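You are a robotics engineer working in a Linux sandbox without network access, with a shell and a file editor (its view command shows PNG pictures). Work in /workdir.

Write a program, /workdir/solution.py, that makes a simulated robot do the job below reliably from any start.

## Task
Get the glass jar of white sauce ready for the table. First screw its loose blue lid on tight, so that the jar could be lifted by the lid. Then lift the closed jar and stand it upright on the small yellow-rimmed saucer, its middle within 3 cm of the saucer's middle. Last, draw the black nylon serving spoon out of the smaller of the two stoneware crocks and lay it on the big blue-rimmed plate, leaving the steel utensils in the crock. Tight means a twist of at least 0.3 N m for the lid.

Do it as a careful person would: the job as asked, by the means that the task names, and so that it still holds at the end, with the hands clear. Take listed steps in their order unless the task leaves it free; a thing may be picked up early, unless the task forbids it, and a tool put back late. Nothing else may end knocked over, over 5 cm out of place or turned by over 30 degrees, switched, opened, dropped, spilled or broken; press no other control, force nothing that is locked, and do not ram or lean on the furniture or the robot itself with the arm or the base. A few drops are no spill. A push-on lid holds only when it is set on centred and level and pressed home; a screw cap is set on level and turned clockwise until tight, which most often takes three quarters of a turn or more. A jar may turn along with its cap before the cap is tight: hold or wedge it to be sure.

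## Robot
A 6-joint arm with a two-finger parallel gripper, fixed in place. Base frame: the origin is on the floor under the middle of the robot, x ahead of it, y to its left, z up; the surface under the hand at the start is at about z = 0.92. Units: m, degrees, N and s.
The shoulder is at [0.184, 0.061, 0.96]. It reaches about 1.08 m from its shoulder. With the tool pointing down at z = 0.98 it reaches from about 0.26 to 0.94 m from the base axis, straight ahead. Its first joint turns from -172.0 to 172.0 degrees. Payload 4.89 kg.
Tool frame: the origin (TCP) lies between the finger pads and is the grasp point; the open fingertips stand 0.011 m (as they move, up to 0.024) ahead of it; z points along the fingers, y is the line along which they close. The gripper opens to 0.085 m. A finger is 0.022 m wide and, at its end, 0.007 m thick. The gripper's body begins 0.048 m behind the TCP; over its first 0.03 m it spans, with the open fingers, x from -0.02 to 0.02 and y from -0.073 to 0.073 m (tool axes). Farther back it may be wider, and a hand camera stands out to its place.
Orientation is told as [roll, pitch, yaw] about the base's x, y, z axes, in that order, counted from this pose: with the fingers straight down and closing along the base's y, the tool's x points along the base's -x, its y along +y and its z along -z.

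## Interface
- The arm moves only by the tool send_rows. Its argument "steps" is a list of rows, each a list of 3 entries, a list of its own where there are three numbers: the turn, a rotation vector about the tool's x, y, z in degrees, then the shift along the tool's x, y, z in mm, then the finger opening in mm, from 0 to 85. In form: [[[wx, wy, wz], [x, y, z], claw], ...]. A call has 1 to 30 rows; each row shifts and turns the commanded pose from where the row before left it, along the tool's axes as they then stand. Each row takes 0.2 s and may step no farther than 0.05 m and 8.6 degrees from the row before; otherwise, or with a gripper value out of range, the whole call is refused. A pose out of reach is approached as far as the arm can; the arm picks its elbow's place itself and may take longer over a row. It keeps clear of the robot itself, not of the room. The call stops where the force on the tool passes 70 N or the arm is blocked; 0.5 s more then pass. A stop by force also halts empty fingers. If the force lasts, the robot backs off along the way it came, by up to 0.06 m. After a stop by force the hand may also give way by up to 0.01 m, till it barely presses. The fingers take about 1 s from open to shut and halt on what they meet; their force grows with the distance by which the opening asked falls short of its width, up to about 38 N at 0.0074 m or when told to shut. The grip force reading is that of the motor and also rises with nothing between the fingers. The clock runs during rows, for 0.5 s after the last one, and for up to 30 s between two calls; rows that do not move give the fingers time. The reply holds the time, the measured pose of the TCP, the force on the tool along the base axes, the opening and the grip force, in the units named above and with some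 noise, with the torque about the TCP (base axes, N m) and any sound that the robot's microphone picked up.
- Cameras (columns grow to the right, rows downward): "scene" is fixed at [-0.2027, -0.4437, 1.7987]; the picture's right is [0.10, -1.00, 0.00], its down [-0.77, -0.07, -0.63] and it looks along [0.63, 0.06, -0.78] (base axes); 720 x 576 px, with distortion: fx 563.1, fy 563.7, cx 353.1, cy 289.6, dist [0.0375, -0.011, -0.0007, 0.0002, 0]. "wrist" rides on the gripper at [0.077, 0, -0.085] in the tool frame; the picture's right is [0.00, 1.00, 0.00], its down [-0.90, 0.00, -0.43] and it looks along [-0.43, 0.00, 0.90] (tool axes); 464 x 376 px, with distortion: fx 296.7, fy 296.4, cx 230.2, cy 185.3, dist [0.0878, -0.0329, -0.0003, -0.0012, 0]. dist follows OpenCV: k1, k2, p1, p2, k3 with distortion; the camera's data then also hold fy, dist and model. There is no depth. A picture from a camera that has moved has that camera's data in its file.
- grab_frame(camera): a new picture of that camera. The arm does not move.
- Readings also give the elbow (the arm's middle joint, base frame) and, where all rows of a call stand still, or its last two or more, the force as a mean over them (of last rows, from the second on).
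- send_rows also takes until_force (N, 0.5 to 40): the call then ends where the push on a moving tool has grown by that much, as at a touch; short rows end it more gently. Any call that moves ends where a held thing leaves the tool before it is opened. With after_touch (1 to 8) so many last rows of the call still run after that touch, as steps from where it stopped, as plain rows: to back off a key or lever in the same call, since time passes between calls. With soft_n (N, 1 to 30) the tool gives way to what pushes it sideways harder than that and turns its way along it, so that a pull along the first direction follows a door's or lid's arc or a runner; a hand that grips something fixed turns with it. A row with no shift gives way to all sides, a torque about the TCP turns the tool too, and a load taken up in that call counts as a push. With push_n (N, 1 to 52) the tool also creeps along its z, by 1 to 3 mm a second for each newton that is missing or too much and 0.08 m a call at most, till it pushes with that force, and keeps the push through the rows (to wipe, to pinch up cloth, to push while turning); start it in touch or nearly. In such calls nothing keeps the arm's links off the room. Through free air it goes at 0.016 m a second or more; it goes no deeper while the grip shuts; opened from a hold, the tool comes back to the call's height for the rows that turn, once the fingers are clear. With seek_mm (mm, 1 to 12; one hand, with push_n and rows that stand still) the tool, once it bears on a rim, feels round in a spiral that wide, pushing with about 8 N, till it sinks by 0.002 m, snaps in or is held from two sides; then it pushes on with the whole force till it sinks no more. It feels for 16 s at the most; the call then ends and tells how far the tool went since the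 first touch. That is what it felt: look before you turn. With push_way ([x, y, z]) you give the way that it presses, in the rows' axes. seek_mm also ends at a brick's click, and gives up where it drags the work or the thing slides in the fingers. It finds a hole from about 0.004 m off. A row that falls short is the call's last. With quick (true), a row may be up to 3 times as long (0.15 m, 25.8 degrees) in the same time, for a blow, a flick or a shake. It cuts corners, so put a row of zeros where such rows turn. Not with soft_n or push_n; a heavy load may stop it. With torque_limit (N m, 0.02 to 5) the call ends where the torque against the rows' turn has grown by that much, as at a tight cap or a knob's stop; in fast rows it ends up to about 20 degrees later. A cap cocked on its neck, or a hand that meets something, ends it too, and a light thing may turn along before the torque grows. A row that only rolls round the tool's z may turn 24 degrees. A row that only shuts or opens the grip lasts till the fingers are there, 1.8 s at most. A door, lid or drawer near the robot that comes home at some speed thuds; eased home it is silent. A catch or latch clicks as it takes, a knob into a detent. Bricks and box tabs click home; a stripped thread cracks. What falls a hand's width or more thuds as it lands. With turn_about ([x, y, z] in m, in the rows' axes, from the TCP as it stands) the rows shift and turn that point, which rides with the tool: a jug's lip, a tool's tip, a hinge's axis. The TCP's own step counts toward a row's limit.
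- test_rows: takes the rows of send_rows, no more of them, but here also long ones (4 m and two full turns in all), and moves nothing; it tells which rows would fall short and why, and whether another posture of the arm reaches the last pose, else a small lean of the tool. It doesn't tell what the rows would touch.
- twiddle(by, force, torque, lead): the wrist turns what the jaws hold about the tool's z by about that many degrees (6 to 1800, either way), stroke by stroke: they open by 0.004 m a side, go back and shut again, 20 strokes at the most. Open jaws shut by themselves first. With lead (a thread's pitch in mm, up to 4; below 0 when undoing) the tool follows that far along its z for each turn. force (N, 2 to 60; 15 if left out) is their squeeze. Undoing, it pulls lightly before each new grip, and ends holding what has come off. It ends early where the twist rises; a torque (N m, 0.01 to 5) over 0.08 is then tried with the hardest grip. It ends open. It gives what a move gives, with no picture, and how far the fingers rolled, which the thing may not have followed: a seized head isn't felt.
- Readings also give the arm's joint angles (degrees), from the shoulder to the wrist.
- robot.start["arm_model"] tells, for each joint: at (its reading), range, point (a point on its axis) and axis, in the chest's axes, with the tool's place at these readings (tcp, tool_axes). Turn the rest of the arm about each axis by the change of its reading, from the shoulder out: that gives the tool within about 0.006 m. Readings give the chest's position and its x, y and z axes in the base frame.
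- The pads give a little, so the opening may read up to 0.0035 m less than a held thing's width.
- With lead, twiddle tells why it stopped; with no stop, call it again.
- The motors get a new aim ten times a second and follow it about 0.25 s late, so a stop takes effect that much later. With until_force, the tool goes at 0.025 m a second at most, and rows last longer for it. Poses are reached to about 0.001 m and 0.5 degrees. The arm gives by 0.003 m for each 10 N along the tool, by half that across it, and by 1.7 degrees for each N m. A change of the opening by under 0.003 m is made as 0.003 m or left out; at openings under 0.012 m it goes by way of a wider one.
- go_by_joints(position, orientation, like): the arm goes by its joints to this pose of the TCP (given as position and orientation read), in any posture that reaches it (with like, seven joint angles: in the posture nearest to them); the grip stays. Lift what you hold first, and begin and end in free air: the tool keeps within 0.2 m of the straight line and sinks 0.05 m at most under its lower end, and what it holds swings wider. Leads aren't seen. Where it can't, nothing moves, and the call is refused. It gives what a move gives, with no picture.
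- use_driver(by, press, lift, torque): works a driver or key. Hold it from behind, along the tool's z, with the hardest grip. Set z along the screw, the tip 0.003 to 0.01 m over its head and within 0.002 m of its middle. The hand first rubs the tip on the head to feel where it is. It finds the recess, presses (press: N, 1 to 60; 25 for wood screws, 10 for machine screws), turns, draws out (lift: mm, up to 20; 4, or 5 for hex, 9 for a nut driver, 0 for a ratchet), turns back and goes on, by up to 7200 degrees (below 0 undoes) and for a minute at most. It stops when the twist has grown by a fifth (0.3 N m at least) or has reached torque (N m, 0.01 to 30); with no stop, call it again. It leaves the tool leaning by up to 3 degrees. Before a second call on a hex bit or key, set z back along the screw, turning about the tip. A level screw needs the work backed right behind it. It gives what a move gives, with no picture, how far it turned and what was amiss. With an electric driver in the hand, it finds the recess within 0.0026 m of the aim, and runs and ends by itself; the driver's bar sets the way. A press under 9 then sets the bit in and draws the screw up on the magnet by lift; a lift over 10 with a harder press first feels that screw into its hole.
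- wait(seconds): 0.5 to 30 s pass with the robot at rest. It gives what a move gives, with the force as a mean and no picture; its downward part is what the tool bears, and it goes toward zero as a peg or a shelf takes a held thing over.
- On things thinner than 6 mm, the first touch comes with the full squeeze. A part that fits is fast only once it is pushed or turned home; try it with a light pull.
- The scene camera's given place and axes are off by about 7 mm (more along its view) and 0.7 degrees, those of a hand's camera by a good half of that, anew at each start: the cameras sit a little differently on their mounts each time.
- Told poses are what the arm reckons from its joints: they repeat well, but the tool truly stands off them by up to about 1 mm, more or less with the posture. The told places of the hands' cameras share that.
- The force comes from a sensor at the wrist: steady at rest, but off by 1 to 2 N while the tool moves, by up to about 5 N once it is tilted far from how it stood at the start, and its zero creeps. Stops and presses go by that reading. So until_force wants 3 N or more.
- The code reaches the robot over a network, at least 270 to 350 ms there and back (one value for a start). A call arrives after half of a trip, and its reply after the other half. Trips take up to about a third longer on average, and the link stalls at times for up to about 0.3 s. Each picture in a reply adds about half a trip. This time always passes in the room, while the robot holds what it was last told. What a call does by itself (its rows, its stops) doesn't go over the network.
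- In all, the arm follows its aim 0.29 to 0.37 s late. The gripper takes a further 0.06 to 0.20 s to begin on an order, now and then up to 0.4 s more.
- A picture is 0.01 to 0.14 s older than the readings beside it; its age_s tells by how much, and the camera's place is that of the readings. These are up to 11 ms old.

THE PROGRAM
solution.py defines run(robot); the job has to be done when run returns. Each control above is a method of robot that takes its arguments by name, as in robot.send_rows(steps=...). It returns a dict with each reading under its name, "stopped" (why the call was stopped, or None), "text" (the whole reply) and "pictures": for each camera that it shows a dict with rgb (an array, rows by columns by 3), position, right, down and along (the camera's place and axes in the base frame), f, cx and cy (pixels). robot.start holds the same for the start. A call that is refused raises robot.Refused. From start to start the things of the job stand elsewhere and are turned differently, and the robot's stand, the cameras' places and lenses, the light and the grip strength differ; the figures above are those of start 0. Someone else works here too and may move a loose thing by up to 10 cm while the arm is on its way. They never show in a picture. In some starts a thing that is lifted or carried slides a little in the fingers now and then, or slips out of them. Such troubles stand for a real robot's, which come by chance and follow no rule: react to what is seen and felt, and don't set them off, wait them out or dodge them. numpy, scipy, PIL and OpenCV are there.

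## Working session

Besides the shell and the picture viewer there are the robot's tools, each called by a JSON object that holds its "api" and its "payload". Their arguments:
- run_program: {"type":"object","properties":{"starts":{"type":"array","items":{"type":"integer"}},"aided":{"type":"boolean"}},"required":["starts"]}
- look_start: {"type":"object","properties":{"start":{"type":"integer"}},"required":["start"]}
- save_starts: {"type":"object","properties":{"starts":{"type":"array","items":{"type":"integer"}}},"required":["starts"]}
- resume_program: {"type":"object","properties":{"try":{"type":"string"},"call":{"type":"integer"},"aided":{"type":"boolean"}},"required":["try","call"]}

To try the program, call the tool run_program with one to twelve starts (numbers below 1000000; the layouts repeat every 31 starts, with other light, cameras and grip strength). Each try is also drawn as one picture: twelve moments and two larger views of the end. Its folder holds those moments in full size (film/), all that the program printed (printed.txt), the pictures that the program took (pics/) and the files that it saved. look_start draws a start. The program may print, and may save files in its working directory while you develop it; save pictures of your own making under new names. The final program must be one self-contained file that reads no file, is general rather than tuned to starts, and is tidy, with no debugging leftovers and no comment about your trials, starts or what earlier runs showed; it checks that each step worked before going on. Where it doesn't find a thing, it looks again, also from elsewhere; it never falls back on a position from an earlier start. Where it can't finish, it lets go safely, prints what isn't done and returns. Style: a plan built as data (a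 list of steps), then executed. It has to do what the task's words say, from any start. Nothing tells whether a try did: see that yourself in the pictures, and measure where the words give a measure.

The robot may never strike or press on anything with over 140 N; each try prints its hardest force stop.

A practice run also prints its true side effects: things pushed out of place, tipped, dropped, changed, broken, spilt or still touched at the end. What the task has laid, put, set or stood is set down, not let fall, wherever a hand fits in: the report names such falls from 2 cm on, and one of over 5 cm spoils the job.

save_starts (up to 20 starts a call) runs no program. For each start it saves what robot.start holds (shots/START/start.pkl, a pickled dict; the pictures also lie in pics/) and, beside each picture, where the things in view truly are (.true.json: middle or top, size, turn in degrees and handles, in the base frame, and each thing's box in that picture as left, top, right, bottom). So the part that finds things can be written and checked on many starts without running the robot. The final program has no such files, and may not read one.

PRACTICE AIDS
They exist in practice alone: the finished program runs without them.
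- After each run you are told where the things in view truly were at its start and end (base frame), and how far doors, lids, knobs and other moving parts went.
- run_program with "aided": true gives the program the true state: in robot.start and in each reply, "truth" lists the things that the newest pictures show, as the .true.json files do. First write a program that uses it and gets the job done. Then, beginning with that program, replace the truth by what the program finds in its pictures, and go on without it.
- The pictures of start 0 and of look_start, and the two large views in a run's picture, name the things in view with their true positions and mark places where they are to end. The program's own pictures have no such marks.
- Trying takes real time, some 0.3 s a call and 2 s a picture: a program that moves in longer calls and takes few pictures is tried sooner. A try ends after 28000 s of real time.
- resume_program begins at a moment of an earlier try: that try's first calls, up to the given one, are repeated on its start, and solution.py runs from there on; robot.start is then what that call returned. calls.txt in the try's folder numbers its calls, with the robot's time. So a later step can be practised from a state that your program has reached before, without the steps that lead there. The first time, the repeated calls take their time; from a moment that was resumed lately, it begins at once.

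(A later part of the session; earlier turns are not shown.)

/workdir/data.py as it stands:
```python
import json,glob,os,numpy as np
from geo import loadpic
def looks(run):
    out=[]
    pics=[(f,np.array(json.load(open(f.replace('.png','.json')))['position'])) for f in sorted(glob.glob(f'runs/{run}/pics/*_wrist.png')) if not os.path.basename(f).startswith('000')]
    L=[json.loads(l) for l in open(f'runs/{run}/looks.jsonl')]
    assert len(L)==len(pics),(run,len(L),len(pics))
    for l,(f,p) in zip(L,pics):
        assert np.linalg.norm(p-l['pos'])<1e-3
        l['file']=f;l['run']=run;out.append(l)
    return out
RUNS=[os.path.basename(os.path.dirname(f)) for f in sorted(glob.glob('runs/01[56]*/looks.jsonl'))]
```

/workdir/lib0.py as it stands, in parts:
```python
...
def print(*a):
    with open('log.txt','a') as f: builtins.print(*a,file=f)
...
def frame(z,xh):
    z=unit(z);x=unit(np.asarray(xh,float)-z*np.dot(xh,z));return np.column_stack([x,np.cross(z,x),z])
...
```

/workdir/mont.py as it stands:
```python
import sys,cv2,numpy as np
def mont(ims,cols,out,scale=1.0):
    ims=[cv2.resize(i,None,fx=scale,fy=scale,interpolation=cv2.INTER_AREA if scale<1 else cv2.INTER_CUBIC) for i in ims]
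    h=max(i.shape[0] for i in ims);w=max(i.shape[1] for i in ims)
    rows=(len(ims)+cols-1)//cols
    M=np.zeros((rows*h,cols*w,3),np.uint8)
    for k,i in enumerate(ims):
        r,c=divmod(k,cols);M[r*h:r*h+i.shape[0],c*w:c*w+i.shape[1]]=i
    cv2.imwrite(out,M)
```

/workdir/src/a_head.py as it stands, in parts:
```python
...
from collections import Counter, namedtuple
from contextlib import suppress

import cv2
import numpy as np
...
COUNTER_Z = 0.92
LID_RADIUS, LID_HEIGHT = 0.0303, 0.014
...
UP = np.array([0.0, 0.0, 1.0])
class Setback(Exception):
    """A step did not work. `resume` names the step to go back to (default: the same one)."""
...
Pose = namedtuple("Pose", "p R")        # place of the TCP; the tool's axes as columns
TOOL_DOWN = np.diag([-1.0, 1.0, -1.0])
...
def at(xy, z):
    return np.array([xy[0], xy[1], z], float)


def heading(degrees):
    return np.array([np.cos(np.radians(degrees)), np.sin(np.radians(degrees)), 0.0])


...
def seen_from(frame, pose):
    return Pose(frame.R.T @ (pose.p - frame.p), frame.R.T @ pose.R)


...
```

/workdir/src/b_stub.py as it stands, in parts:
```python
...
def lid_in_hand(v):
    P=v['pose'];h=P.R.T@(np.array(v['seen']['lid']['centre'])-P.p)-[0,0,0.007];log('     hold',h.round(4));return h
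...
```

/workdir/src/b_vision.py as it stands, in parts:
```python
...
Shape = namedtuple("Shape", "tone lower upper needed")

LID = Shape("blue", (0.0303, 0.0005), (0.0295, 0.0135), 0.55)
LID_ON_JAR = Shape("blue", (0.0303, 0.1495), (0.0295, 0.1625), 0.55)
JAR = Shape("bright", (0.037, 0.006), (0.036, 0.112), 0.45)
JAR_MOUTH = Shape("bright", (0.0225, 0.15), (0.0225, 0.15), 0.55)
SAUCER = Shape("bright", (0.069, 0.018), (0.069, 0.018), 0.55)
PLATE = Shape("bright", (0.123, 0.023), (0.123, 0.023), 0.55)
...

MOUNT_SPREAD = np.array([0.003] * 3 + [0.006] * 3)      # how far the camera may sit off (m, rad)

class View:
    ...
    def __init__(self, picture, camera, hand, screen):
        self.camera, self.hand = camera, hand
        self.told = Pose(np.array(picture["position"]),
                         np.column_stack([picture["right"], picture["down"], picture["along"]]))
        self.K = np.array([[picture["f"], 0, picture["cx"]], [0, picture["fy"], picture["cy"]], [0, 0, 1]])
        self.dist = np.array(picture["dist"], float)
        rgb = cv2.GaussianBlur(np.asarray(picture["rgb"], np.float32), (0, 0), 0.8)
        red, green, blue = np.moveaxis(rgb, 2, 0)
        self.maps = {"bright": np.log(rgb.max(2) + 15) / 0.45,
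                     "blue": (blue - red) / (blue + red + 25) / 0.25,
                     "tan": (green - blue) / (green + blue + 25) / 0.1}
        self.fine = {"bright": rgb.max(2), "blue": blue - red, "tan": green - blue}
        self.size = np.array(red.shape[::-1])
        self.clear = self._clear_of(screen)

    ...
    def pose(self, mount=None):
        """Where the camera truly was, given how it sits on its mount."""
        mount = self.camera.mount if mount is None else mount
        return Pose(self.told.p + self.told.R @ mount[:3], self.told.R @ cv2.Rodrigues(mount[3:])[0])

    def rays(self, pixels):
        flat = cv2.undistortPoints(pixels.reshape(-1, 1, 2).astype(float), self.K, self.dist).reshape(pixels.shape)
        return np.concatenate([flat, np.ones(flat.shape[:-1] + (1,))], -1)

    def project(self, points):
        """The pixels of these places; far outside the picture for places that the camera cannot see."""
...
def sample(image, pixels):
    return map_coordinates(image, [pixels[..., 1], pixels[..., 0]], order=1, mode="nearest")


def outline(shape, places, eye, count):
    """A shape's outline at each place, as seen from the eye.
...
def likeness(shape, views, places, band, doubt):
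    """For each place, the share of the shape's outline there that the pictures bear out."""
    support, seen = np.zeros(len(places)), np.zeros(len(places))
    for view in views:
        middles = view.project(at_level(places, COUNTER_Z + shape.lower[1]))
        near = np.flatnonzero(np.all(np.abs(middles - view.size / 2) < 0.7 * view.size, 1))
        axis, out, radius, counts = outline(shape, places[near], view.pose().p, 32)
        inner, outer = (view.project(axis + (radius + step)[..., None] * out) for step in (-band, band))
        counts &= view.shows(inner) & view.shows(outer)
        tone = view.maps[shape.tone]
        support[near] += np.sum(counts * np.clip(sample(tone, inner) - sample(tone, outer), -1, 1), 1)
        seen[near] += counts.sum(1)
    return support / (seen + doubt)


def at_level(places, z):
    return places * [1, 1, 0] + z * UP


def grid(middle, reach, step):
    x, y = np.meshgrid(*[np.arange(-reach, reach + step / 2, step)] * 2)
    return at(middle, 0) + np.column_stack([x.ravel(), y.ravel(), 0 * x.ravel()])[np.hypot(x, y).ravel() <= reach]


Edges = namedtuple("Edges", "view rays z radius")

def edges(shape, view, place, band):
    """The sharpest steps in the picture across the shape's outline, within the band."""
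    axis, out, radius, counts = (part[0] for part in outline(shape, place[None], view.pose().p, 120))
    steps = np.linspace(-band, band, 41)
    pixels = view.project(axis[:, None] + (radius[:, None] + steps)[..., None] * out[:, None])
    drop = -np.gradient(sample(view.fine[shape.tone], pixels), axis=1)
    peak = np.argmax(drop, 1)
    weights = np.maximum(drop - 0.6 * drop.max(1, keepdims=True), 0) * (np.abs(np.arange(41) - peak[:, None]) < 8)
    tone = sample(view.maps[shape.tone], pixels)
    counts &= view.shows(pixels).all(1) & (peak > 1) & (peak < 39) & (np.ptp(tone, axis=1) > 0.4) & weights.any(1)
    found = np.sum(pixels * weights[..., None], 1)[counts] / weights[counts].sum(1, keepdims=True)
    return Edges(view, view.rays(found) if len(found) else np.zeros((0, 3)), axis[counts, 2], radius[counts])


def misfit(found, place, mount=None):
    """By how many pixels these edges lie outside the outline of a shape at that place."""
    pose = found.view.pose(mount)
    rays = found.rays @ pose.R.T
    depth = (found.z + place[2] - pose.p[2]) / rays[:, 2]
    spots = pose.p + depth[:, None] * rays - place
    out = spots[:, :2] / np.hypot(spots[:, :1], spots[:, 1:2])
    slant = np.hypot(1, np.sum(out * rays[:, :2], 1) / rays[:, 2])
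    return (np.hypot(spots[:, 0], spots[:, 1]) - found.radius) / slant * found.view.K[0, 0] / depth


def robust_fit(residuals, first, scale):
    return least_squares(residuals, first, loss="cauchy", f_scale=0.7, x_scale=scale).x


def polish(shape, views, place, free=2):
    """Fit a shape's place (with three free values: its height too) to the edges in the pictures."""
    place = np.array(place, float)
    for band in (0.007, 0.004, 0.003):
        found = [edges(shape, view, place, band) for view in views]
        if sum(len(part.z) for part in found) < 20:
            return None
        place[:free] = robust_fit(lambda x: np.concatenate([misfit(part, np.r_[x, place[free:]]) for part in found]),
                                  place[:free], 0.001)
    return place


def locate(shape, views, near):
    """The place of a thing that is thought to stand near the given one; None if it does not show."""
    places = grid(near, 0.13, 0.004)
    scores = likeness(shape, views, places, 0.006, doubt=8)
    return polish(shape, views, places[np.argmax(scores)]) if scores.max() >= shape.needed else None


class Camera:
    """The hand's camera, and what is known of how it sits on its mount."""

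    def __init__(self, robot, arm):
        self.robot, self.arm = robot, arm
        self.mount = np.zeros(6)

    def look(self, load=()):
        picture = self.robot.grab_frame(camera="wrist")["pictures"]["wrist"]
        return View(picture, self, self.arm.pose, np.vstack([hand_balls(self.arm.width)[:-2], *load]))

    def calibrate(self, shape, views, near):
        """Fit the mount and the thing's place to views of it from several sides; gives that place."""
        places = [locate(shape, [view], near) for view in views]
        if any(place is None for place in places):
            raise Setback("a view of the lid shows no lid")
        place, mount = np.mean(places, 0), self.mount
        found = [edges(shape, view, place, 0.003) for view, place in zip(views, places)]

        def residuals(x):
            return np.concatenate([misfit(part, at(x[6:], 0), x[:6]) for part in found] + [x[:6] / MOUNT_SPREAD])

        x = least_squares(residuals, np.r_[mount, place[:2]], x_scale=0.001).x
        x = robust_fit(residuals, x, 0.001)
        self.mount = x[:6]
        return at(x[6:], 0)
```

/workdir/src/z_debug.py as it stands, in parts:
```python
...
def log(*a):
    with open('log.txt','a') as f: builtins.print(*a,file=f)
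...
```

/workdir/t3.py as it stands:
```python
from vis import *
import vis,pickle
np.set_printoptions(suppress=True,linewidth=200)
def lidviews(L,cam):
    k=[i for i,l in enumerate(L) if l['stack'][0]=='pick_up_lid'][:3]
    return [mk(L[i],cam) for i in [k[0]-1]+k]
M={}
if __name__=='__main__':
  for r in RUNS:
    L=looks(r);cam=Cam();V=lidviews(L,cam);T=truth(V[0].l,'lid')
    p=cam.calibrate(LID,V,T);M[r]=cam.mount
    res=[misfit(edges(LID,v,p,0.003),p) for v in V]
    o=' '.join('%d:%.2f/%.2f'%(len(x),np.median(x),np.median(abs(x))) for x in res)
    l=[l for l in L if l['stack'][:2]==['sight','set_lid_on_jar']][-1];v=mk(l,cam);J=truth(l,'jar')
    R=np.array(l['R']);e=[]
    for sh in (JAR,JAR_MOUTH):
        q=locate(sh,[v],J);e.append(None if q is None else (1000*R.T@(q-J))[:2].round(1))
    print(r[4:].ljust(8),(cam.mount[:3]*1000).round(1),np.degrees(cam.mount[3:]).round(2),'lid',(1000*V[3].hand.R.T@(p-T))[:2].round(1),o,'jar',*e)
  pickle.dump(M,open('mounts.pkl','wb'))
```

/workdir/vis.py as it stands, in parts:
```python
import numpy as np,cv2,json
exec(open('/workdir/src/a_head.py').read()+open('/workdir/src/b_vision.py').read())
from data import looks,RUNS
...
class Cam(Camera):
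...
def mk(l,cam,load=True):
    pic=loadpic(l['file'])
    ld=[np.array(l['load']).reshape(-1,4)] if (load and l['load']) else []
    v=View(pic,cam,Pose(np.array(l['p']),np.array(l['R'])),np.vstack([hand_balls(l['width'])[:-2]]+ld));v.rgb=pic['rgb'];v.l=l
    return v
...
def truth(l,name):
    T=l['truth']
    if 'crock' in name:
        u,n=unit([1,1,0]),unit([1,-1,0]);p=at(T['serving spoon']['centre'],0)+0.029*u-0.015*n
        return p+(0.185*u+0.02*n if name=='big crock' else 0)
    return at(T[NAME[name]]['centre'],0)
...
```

```bash
cd /workdir; python3 - <<'EOF'
p='src/b_vision.py';s=open(p).read()
s=s.replace('LID = Shape("blue", (0.0303, 0.0005), (0.0295, 0.0135), 0.55)','LID = Shape("blue", (0.0294, -0.0025), (0.029, 0.012), 0.55)')
s=s.replace('LID_ON_JAR = Shape("blue", (0.0303, 0.1495), (0.0295, 0.1625), 0.55)','LID_ON_JAR = Shape("blue", (0.0294, 0.1465), (0.029, 0.161), 0.55)')
s=s.replace('SAUCER = Shape("bright", (0.069, 0.018), (0.069, 0.018), 0.55)','SAUCER = Shape("bright", (0.0695, 0.014), (0.0695, 0.014), 0.5)')
s=s.replace("found.view.K[0, 0] / depth\n","found.view.K[0, 0] / depth - BLUR\n")
s=s.replace("MOUNT_SPREAD =","BLUR = 0.4                              # pixels by which a light thing spreads over a dark ground\nMOUNT_SPREAD =")
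s=s.replace("class Camera:",'''def lid_in_hand(view):
    """The middle of the held lid's top in the tool frame."""
    upright = Pose(at((0, 0), COUNTER_Z + LID_HEIGHT + 0.007), TOOL_DOWN)
    local = seen_from(view.hand, view.told)
    view = copy(view)
    view.told, view.clear = Pose(upright.p + upright.R @ local.p, upright.R @ local.R), np.ones_like(view.clear)
    best = max(((scores.max(), places[np.argmax(scores)])
                for places in (grid((0, 0), 0.02, 0.002) + z * UP for z in np.arange(-0.008, 0.03, 0.003))
                for scores in [likeness(LID, [view], places, 0.003, doubt=4)]), key=lambda pair: pair[0])
    place = polish(LID, [view], best[1], free=3)
    if best[0] < LID.needed or place is None:
        raise Setback("the lid does not show between the fingers")
    return upright.R.T @ (place + (COUNTER_Z + LID_HEIGHT) * UP - upright.p)


class Camera:''')
s=s.replace("middles = view.project(at_level(places, COUNTER_Z + shape.lower[1]))","middles = view.project(places + (COUNTER_Z + shape.lower[1]) * UP)")
s=s.replace('''def at_level(places, z):
    return places * [1, 1, 0] + z * UP


''','')
s=s.replace("return Edges(view, view.rays(found) if len(found) else np.zeros((0, 3)), axis[counts, 2], radius[counts])","rays = view.rays(found) if len(found) else np.zeros((0, 3))\n    return Edges(view, rays, axis[counts, 2] - place[2], radius[counts])")
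open(p,'w').write(s)
p='src/a_head.py';s=open(p).read()
s=s.replace("from contextlib import suppress\n","from contextlib import suppress\nfrom copy import copy\n")
open(p,'w').write(s)
EOF
cat > t6.py <<'EOF'
from vis import *
from t3 import lidviews
import pickle
np.set_printoptions(suppress=True,linewidth=200)
REF=pickle.load(open('ref.pkl','rb'));M={};A=[]
for r in RUNS:
    L=looks(r);cam=Cam();V=lidviews(L,cam);T=truth(V[0].l,'lid')
    p=cam.calibrate(LID,V,T);M[r]=cam.mount
    res=[misfit(edges(LID,v,p,0.003),p) for v in V]
    o=' '.join('%.2f'%np.median(abs(x)) for x in res)
    l=[l for l in L if l['stack'][:2]==['sight','set_lid_on_jar']][-1];v=mk(l,cam);J=truth(l,'jar')
    R=np.array(l['R']);e=1000*R.T@(locate(JAR_MOUTH,[v],J)-J);hs=[]
    for l2 in (l,[l for l in L if l['stack'][:2]==['confirm','set_lid_on_jar']][-1]):
        h=np.array(l2['R']).T@(np.array(l2['truth']['lid']['centre'])-l2['p'])-[0,0,0.007]
        hs.append(1000*(lid_in_hand(mk(l2,cam))-h))
    d=cam.mount-REF[r][:6];A.append(np.r_[e[:2],hs[0],hs[1],(e-hs[1])[:2]])
    print(r[4:].ljust(8),(d[:3]*1000).round(1),np.degrees(d[3:]).round(2),'lid',(1000*V[3].hand.R.T@(p-T))[:2].round(1),o,'jar',e[:2].round(1),'hold',*[h.round(1) for h in hs])
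print(np.mean(A,0).round(2),np.std(A,0).round(2))
pickle.dump(M,open('mounts.pkl','wb'))
EOF
python3 t6.py
```

```text
start1   [-0.3  0.  -0.3] [ 0.01  0.09 -0.06] lid [0.4 0.4] 0.30 0.27 0.16 0.14 jar [0.5 1.2] hold [0.3 0.6 0.3] [-0.3  0.7  1. ]
start19  [ 0.8 -0.1 -0.2] [-0.06 -0.2   0.2 ] lid [ 0.3 -0.7] 0.13 0.13 0.10 0.16 jar [ 0.6 -1.3] hold [-2.  -1.2  2.9] [-1.6 -1.7  2.4]
start3   [ 0.   0.8 -0. ] [ 0.1   0.03 -0.14] lid [-0.4 -1. ] 0.23 0.24 0.30 0.40 jar [-0.9 -0.6] hold [-1.  -0.5 -0.1] [-2.8  0.4  1.7]
start0   [-0.1  0.5 -0.1] [0.08 0.01 0.07] lid [-0.6 -1.2] 0.17 0.17 0.19 0.29 jar [0.2 0.5] hold [0.6 0.2 0.5] [-0.2 -0.5  0.2]
start10  [-1.7  0.5 -0.5] [ 0.04  0.4  -0.18] lid [-0.5  0.2] 0.36 0.34 0.31 0.56 jar [-0.7  0.5] hold [-2.6  0.4  5. ] [-1.5 -0.5  2.1]
start11  [ 0.4  0.7 -0.2] [ 0.14 -0.1   0.08] lid [1.3 0.5] 0.28 0.19 0.23 0.20 jar [0.3 0.6] hold [-0.4  0.4  0.6] [0.2 0.6 1.1]
start12  [-0.1  0.5 -0.1] [0.1  0.02 0.04] lid [-1.3  0.9] 0.15 0.13 0.16 0.20 jar [-0.9 -2.6] hold [-2.1  0.7  1. ] [-2.2  0.3  0.7]
start13  [ 0.1  0.2 -0.2] [ 0.   -0.03  0.08] lid [0.2 1.1] 0.12 0.14 0.10 0.25 jar [0.9 0.9] hold [-0.5  0.5 -0.3] [-0.3  0.6 -0.9]
start2   [ 0.3  0.4 -0.1] [ 0.09 -0.05  0.05] lid [-0.2  2.3] 0.23 0.29 0.19 0.35 jar [-0.3  2.4] hold [-2.3  3.6  3.4] [-1.8  2.7  2.4]
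start4   [ 0.3  0.9 -0.3] [ 0.14 -0.03 -0.1 ] lid [ 0.7 -0.5] 0.18 0.18 0.18 0.60 jar [ 0.4 -0. ] hold [-1.5 -1.2  3.3] [-1.4 -1.8  3.8]
start5   [-0.5  1.8 -0.1] [0.32 0.1  0.12] lid [ 0.1 -0.1] 0.16 0.18 0.11 0.62 jar [-0.3 -0.1] hold [-1.3 -0.8  0.1] [-1.6 -2.1  1.1]
start6   [-1.1  0.4 -0.2] [ 0.06  0.25 -0.1 ] lid [-1.1  0.4] 0.13 0.20 0.11 0.20 jar [-1.   0.8] hold [-1.2 -0.1  0.2] [-1.5 -0.2 -0.2]
start7   [0.1 0.4 0. ] [ 0.09 -0.06  0.08] lid [ 0.9 -0.3] 0.19 0.24 0.17 0.35 jar [ 1.2 -0.1] hold [ 0.3 -0.2  0.9] [ 0.8 -0.1  0.7]
start8   [-0.   0.3 -0.2] [ 0.04 -0.   -0.01] lid [-1.  -0.4] 0.22 0.22 0.22 0.22 jar [-0.5 -0.6] hold [-0.4 -0.2 -0.1] [-1.3  0.   1.3]
start9   [-0.1  1.5  0.8] [ 0.29 -0.02  0.25] lid [-0.9  1.4] 0.25 0.22 0.17 0.33 jar [-1.5  1.2] hold [-2.   0.6  0.4] [-0.9  0.6  1. ]
[-0.14  0.19 -1.08  0.18  1.22 -1.08 -0.05  1.23  0.94  0.24] [0.75 1.15 1.   1.1  1.57 0.94 1.16 1.1  0.73 1.14]
```

```bash
cd /workdir; cat > t7.py <<'EOF'
from vis import *
import vis,pickle
M=pickle.load(open('mounts.pkl','rb'))
last=[]
_e=vis.edges
def e2(*a):
    r=_e(*a);last[:]=[r,a];return r
vis.edges=e2
ims=[]
def show(v):
    e,a=last;K=e.view.K
    px=cv2.projectPoints(e.rays,np.zeros(3),np.zeros(3),K,e.view.dist)[0][:,0]
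    c=px.mean(0).astype(int);x0,y0=max(c[0]-95,0),max(c[1]-95,0)
    im=(255*(v.rgb[y0:y0+190,x0:x0+190,::-1]/255.)**0.7).astype(np.uint8);im=cv2.resize(im,None,fx=2,fy=2,interpolation=cv2.INTER_CUBIC)
    for q in px: cv2.circle(im,tuple(np.round((q-[x0,y0])*2+0.5).astype(int)),1,(0,0,255),-1)
    ims.append(im)
for r in ['015_start19','016_start10','016_start2','016_start4']:
    L=looks(r);cam=Cam();cam.mount=M[r]
    a=[l for l in L if l['stack'][0]=='pick_up_lid'][-1];v=mk(a,cam);locate(LID,[v],truth(a,'lid'));show(v)
    l=[l for l in L if l['stack'][:2]==['sight','set_lid_on_jar']][-1];v=mk(l,cam);locate(JAR_MOUTH,[v],truth(l,'jar'));show(v)
    lid_in_hand(v);show(v)
    v=mk([l for l in L if l['stack'][:2]==['confirm','set_lid_on_jar']][-1],cam);lid_in_hand(v);show(v)
mont(ims,4,'v/a.png')
EOF
python3 t7.py
```

```text
(no output)
```

View /workdir/v/a.png

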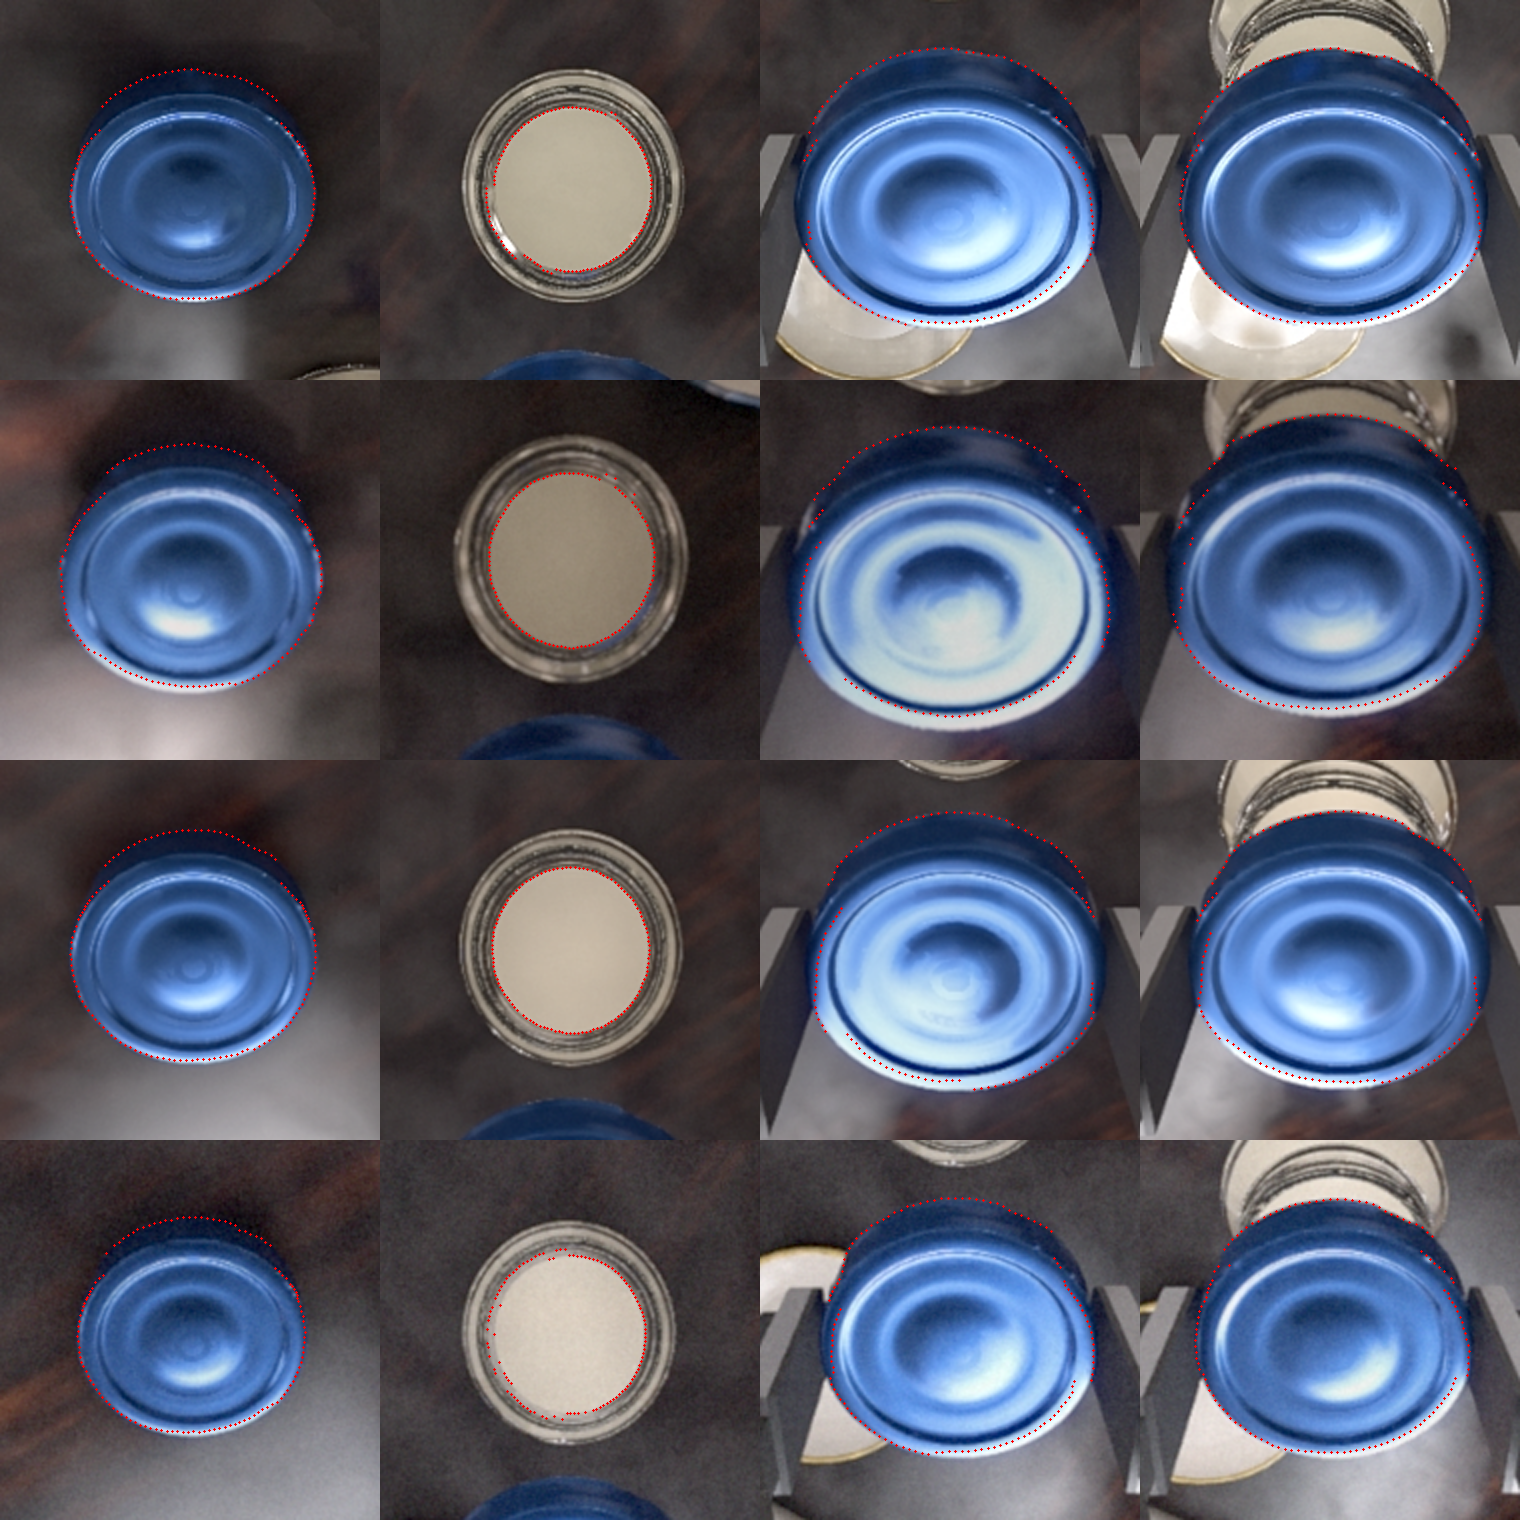

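```bash
cd /workdir; python3 - <<'EOF'
p='src/b_vision.py';s=open(p).read()
s=s.replace('''self.fine = {"bright": rgb.max(2), "blue": blue - red, "tan": green - blue}''','''self.fine = {"bright": [rgb.max(2)], "blue": [blue - red, 0.7 * blue], "tan": [green - blue]}''')
s=s.replace('''    drop = -np.gradient(sample(view.fine[shape.tone], pixels), axis=1)
''','''    drop = np.max([-np.gradient(sample(image, pixels), axis=1) for image in view.fine[shape.tone]], 0)
''')
s=s.replace('''    return polish(shape, views, places[np.argmax(scores)]) if scores.max() >= shape.needed else None
''','''    if scores.max() < shape.needed:
        return None
    return (centre_of_rings if shape is JAR_MOUTH else polish)(shape, views, places[np.argmax(scores)])
''')
s=s.replace('''def locate(''','''def centre_of_rings(shape, views, place):
    """The place about which the rings of a jar, seen from straight above, run most truly."""
    spokes = np.array([heading(angle) for angle in range(0, 360, 5)])
    rings = np.arange(0.018, 0.04, 0.0004)[:, None, None] * spokes + (COUNTER_Z + shape.upper[1]) * UP
    for reach, step in ((0.007, 0.001), (0.001, 0.0002)):
        places = grid(place, reach, step)
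        tones = sample(views[0].maps[shape.tone], views[0].project(places[:, None, None] + rings))
        steps = np.clip(np.diff(tones, axis=1), -0.3, 0.3)
        place = places[np.argmax(np.sum(steps.mean(2) ** 2, 1))]
    return place


def locate(''')
s=s.replace('''    view.told, view.clear = Pose(upright.p + upright.R @ local.p, upright.R @ local.R), np.ones_like(view.clear)
''','''    view.told = Pose(upright.p + upright.R @ local.p, upright.R @ local.R)
    view.clear = view.clear_of(np.array([[0, y, 0.008, 0.015] for y in (-0.036, 0.036)]))
''').replace("_clear_of","clear_of")
s=s.replace("(0.0225, 0.15), (0.0225, 0.15)","(0.024, 0.14), (0.024, 0.14)")
open(p,'w').write(s)
EOF
sed -i "s/        if l\['stack'\]\[:2\]==\['sight','set_lid_on_jar'\]: c.append.*//" t5.py; python3 t5.py | head -3; python3 t6.py; sed -i 's/locate(JAR_MOUTH,\[v\],truth(l,.jar.));show(v)/pass/; s/mont(ims,4/mont(ims,3/' t7.py; python3 t7.py
```

```text
205 70
g mm [ 0.08 -0.77  0.25 -0.65 -0.16  0.42 -0.38 -0.33  0.    0.    0.28  0.  ]
start1   [3.  2.9 4.2] [ 0.18 -0.22 -0.26] f%-0.00 15 0.21
start1   [-0.3  0.1 -0.1] [0.03 0.06 0.01] lid [0.3 0.5] 0.25 0.27 0.17 0.16 jar [0.4 1.1] hold [0.3 0.7 0.3] [0.7 0.6 0.1]
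start19  [ 0.8  0.1 -0.2] [-0.02 -0.21  0.18] lid [ 0.3 -0.7] 0.15 0.10 0.09 0.19 jar [ 0.5 -0.9] hold [-5.3 -1.5 10.5] [-1.7 -2.   2.5]
start3   [-0.1  0.8  0.1] [ 0.12  0.06 -0.16] lid [-0.6 -1. ] 0.22 0.22 0.32 0.27 jar [-0.5 -0.7] hold [-0.9 -0.9 -0.5] [-2.1 -0.6  0.2]
start0   [-0.1  0.6  0.2] [0.11 0.03 0.03] lid [-0.6 -1.2] 0.18 0.17 0.20 0.19 jar [0.5 0.8] hold [0.3 0.2 1. ] [ 0.4 -0.3 -0.3]
start10  [ 1.6 -7.6 -0.5] [-1.49 -0.19 -0.54] lid [-1.3  0.5] 0.24 0.37 0.21 1.30 jar [3.2 1.5] hold [ 4.9  2.4 -0.4] [4.8 2.1 0.3]
start11  [0.4 0.8 0.1] [ 0.15 -0.11  0.09] lid [1.2 0.5] 0.27 0.22 0.24 0.20 jar [0.3 0.6] hold [-0.4  0.3  0.5] [0.3 0.3 0.7]
start12  [-0.2  0.6  0.2] [0.13 0.03 0.07] lid [-1.2  0.9] 0.14 0.13 0.14 0.23 jar [-1.1  0.8] hold [-2.   0.8  1. ] [-2.2  0.4  0.8]
start13  [ 0.1  0.4 -0.1] [ 0.06 -0.04  0.1 ] lid [0.2 1.1] 0.12 0.13 0.09 0.24 jar [0.5 0.7] hold [-0.6  0.4  0. ] [-0.5  0.7 -0.6]
start2   [0.1 0.7 0.1] [ 0.14 -0.01  0.04] lid [-0.2  2.3] 0.22 0.28 0.20 0.23 jar [-0.4  2. ] hold [-1.   2.3  0.6] [-1.1  2.2  0.6]
start4   [-0.   1.   0.7] [ 0.19  0.01 -0.04] lid [ 0.7 -0.5] 0.21 0.19 0.15 0.34 jar [-0.1 -0.4] hold [-0.3 -0.7  0.7] [-1.5 -2.1  3.8]
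start5   [-0.   0.8 -0.1] [0.14 0.04 0.06] lid [ 0.1 -0. ] 0.13 0.18 0.11 0.27 jar [ 0.6 -0.2] hold [-0.4 -0.3 -0.4] [-0.6 -1.5  0.4]
start6   [-1.2  0.4  0. ] [ 0.07  0.27 -0.1 ] lid [-1.1  0.4] 0.12 0.18 0.09 0.19 jar [-0.4  0.7] hold [-1.2 -0.2  0.2] [-1.3 -0.2 -0.4]
start7   [0.1 0.8 0.2] [ 0.16 -0.07  0.1 ] lid [ 0.7 -0.2] 0.23 0.22 0.23 0.21 jar [1.5 0.5] hold [ 0.1 -0.2  0.9] [ 1.6 -0.5 -0.2]
start8   [-0.2  0.5  0. ] [0.09 0.02 0.04] lid [-1.  -0.4] 0.22 0.27 0.18 0.17 jar [-0.6 -0.6] hold [-0.3 -0.5 -0.3] [-1.  -0.5  0.7]
start9   [-0.2  1.7  0.9] [0.34 0.02 0.16] lid [-0.9  1.3] 0.23 0.23 0.15 0.25 jar [-1.6  1.1] hold [-2.3  0.5  0.6] [-0.9  0.5  1. ]
[ 0.18  0.47 -0.61  0.23  0.98 -0.33 -0.06  0.64  0.51  0.53] [1.11 0.81 2.01 1.03 2.59 1.72 1.22 1.11 0.95 0.64]
```

View /workdir/v/a.png

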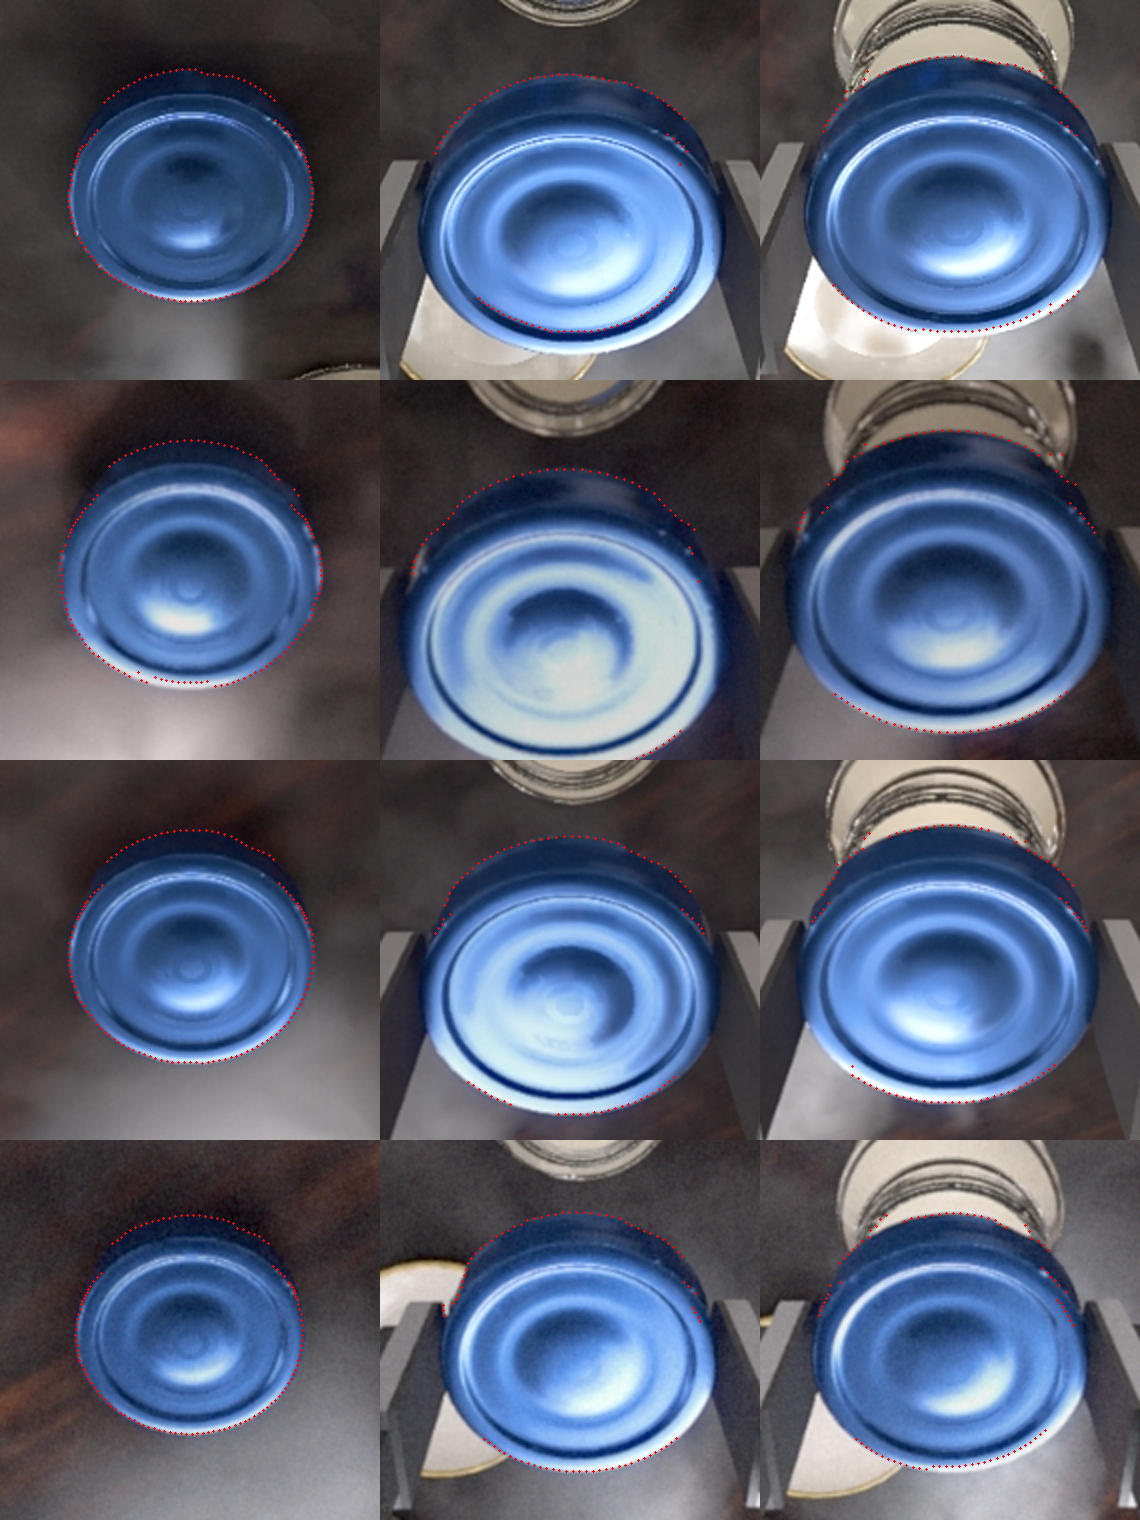

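```bash
cd /workdir; python3 - <<'EOF'
p='src/b_vision.py';s=open(p).read()
a=s.index("        red, green, blue = np.moveaxis");b=s.index("        self.size =")
s=s[:a]+'''        lit = rgb[rgb.min(2) >= np.median(rgb.min(2))] + 1
        red, green, blue = np.moveaxis(rgb / np.median(lit / lit[:, 1:2], 0), 2, 0)
        self.maps = {"bright": np.log(rgb.max(2) + 15) / 0.45,
                     "blue": np.clip((blue - 1.08 * red - 5) / 22, 0, 1),
                     "tan": (green - blue) / (green + blue + 25) / 0.1}
        self.sharp = {"bright": [rgb.max(2)], "blue": [blue - red, 0.7 * blue], "tan": [green - blue]}
'''+s[b:]
a=s.index("def edges(");b=s.index("    peak = np.argmax")
s=s[:a]+'''def edges(shape, view, place, band):
    """The steepest steps in the picture across the shape's outline, within a band of pixels."""
    eye = view.pose().p
    axis, out, radius, counts = (part[0] for part in outline(shape, place[None], eye, 120))
    steps = np.linspace(-band, band, 41) * np.linalg.norm(axis - eye, axis=1).mean() / view.K[0, 0]
    pixels = view.project(axis[:, None] + (radius[:, None] + steps)[..., None] * out[:, None])
    images = view.sharp[shape.tone] if band == BANDS[-1] else [view.maps[shape.tone]]
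    drop = np.max([-np.gradient(sample(image, pixels), axis=1) for image in images], 0)
'''+s[b:]
s=s.replace("(np.abs(np.arange(41) - peak[:, None]) < 8)","(np.abs(np.arange(41) - peak[:, None]) < 50 / band)")
s=s.replace("(np.ptp(tone, axis=1) > 0.4)","(np.ptp(tone, axis=1) > 0.3)")
s=s.replace("for band in (0.007, 0.004, 0.003):","for band in BANDS:")
s=s.replace("BLUR = 0.4 ","BANDS = (10, 6, 4)                      # pixels within which edges are sought, pass by pass\nBLUR = 0.3 ")
a=s.index("        place, mount = np.mean(places, 0)")
s=s[:a]+'''
        def residuals(x):
            return np.concatenate([misfit(part, at(x[6:], 0), x[:6]) for part in found] + [x[:6] / MOUNT_SPREAD])

        x = np.r_[self.mount, np.mean(places, 0)[:2]]
        for band in BANDS:
            found = [edges(shape, view, place, band) for view, place in zip(views, places)]
            x = robust_fit(residuals, least_squares(residuals, x, x_scale=0.001).x, 0.001)
            self.mount, places = x[:6], [at(x[6:], 0)] * len(views)
        return places[0]
'''
s=s.replace("(0.0294, -0.0025), (0.029, 0.012)","(0.0294, -0.003), (0.0292, 0.0115)").replace("(0.0294, 0.1465), (0.029, 0.161)","(0.0294, 0.146), (0.0292, 0.1605)")
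open(p,'w').write(s)
EOF
sed -i 's/,0.003)/,4)/' t5.py t6.py; sed -i 's/abs(z-1.076)<4)/abs(z-1.076)<0.003)/' t5.py;  python3 t6.py;python3 t5.py | head -2; python3 t7.py
```

```text
start1   [-0.4 -0.   0.1] [0.01 0.08 0.  ] lid [0.3 0.4] 0.31 0.30 0.13 0.14 jar [0.4 1.1] hold [0.3 0.6 0.1] [-0.2  0.7  0.7]
start19  [ 0.9 -0.1 -0.2] [-0.05 -0.22  0.18] lid [ 0.2 -0.7] 0.15 0.14 0.10 0.19 jar [ 0.7 -0.9] hold [-0.4  0.1  0.3] [-1.6 -1.9  2.2]
start3   [-0.2  0.6  0.3] [ 0.09  0.08 -0.17] lid [-0.6 -1. ] 0.23 0.27 0.21 0.25 jar [-0.5 -0.7] hold [-0.8 -0.9 -0.7] [-1.9 -0.7 -0. ]
start0   [-0.2  0.4  0.3] [0.08 0.03 0.05] lid [-0.7 -1.2] 0.11 0.17 0.15 0.22 jar [0.7 0.7] hold [0.4 0.2 0.7] [ 0.1 -0.2 -0.2]
start10  [-1.5  0.4  0.3] [ 0.05  0.37 -0.18] lid [-0.8  0.2] 0.32 0.32 0.22 0.29 jar [0.4 0.4] hold [-0.6  0.6 -0.5] [-0.8  0.2  0.1]
start11  [0.5 0.6 0.3] [ 0.14 -0.14  0.13] lid [1.2 0.5] 0.29 0.15 0.20 0.13 jar [0.5 0.9] hold [-0.3  0.4  0.2] [0.4 0.4 0.5]
start12  [-0.3  0.3  0.3] [0.09 0.06 0.04] lid [-1.2  0.9] 0.16 0.15 0.15 0.18 jar [-1.   0.8] hold [-2.   0.7  1. ] [-2.3  0.1  0.9]
start13  [ 0.3  0.2 -0. ] [ 0.02 -0.07  0.14] lid [0.1 1.1] 0.15 0.17 0.08 0.21 jar [0.5 0.9] hold [-0.5  0.5 -0.3] [-0.7  0.7 -0.6]
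start2   [0.1 0.4 0.1] [ 0.09 -0.    0.02] lid [-0.3  2.2] 0.17 0.27 0.13 0.21 jar [-0.2  2. ] hold [-0.8  2.4  0.1] [-1.   2.3  0.2]
start4   [ 0.8  0.3 -0.2] [ 0.04 -0.12 -0.01] lid [ 0.6 -0.4] 0.17 0.17 0.16 0.24 jar [ 0.4 -0.1] hold [ 0.5 -0.3 -0.5] [-0.8 -1.6  2.7]
start5   [-0.   0.6  0. ] [0.11 0.03 0.09] lid [0. 0.] 0.16 0.21 0.10 0.25 jar [0.6 0.1] hold [-0.2 -0.2 -0.7] [-0.6 -1.6  0.2]
start6   [-1.2  0.2  0.1] [ 0.04  0.27 -0.09] lid [-1.2  0.4] 0.18 0.16 0.10 0.21 jar [-0.5  0.9] hold [-1.1 -0.2 -0.1] [-1.5 -0.1 -0.4]
start7   [0.  0.6 0.5] [ 0.12 -0.05  0.07] lid [ 0.7 -0.3] 0.25 0.27 0.11 0.20 jar [1.4 0.4] hold [ 0.1 -0.2  0.8] [ 1.  -0.6  0.3]
start8   [-0.1  0.4  0. ] [0.06 0.   0.05] lid [-1.2 -0.4] 0.28 0.24 0.19 0.15 jar [-0.6 -0.6] hold [-0.2 -0.5 -0.7] [-1.  -0.4  0.3]
start9   [-0.1  1.2  0.6] [0.25 0.02 0.2 ] lid [-1.   1.4] 0.23 0.21 0.13 0.18 jar [-1.5  1.2] hold [-1.9  0.5  0. ] [-1.1  0.7  1. ]
[ 0.08  0.48 -0.5   0.23 -0.01 -0.81 -0.14  0.53  0.88  0.61] [0.73 0.76 0.71 0.74 0.55 0.83 1.04 0.88 0.61 0.56]
204 70
g mm [ 0.09 -0.18  0.21 -0.04 -0.18  0.39  0.09 -0.27  0.    0.    0.38  0.  ]
```

View /workdir/v/a.png

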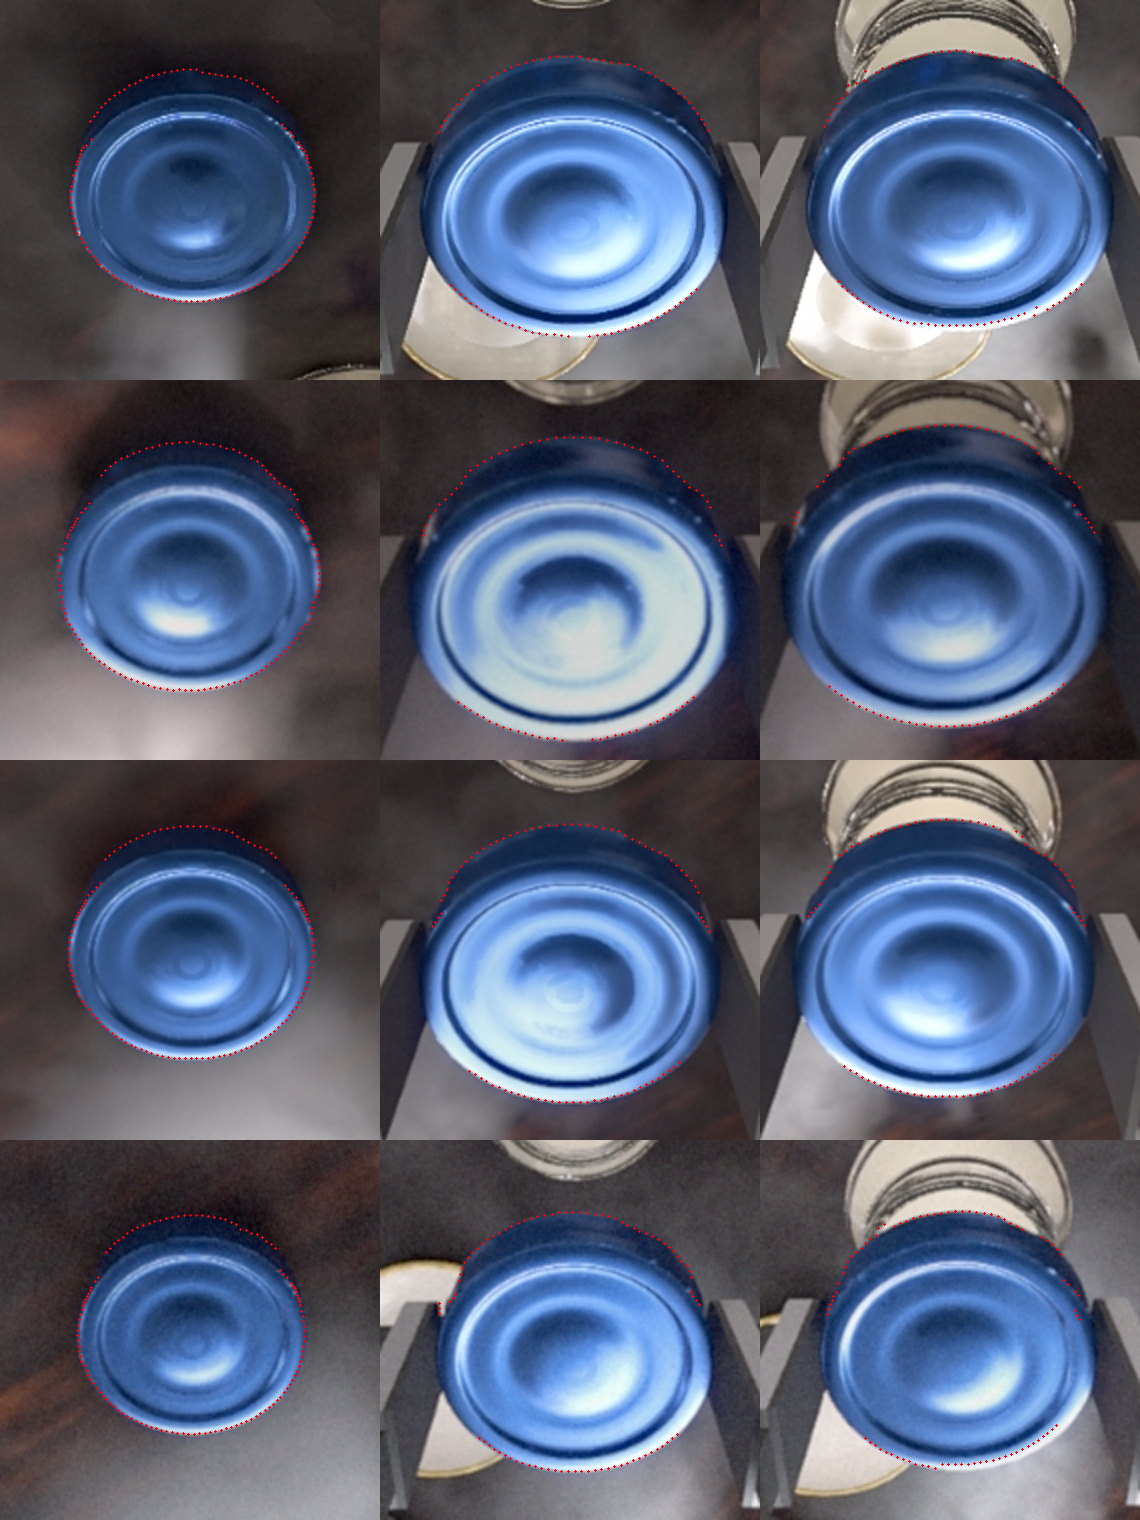

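```bash
cd /workdir; python3 - <<'EOF'
from data import *
from mont import mont
import cv2
ims=[]
for r in ['015_start1','016_start10','016_start7','016_start12']:
    L=[l for l in looks(r) if l['stack'][0]=='grip_spoon']
    ims+=[cv2.imread(l['file'])[::-1,::-1] for l in L[:4]]
mont(ims,4,'v/a.png',0.9)
EOF
```

```text
(no output)
```

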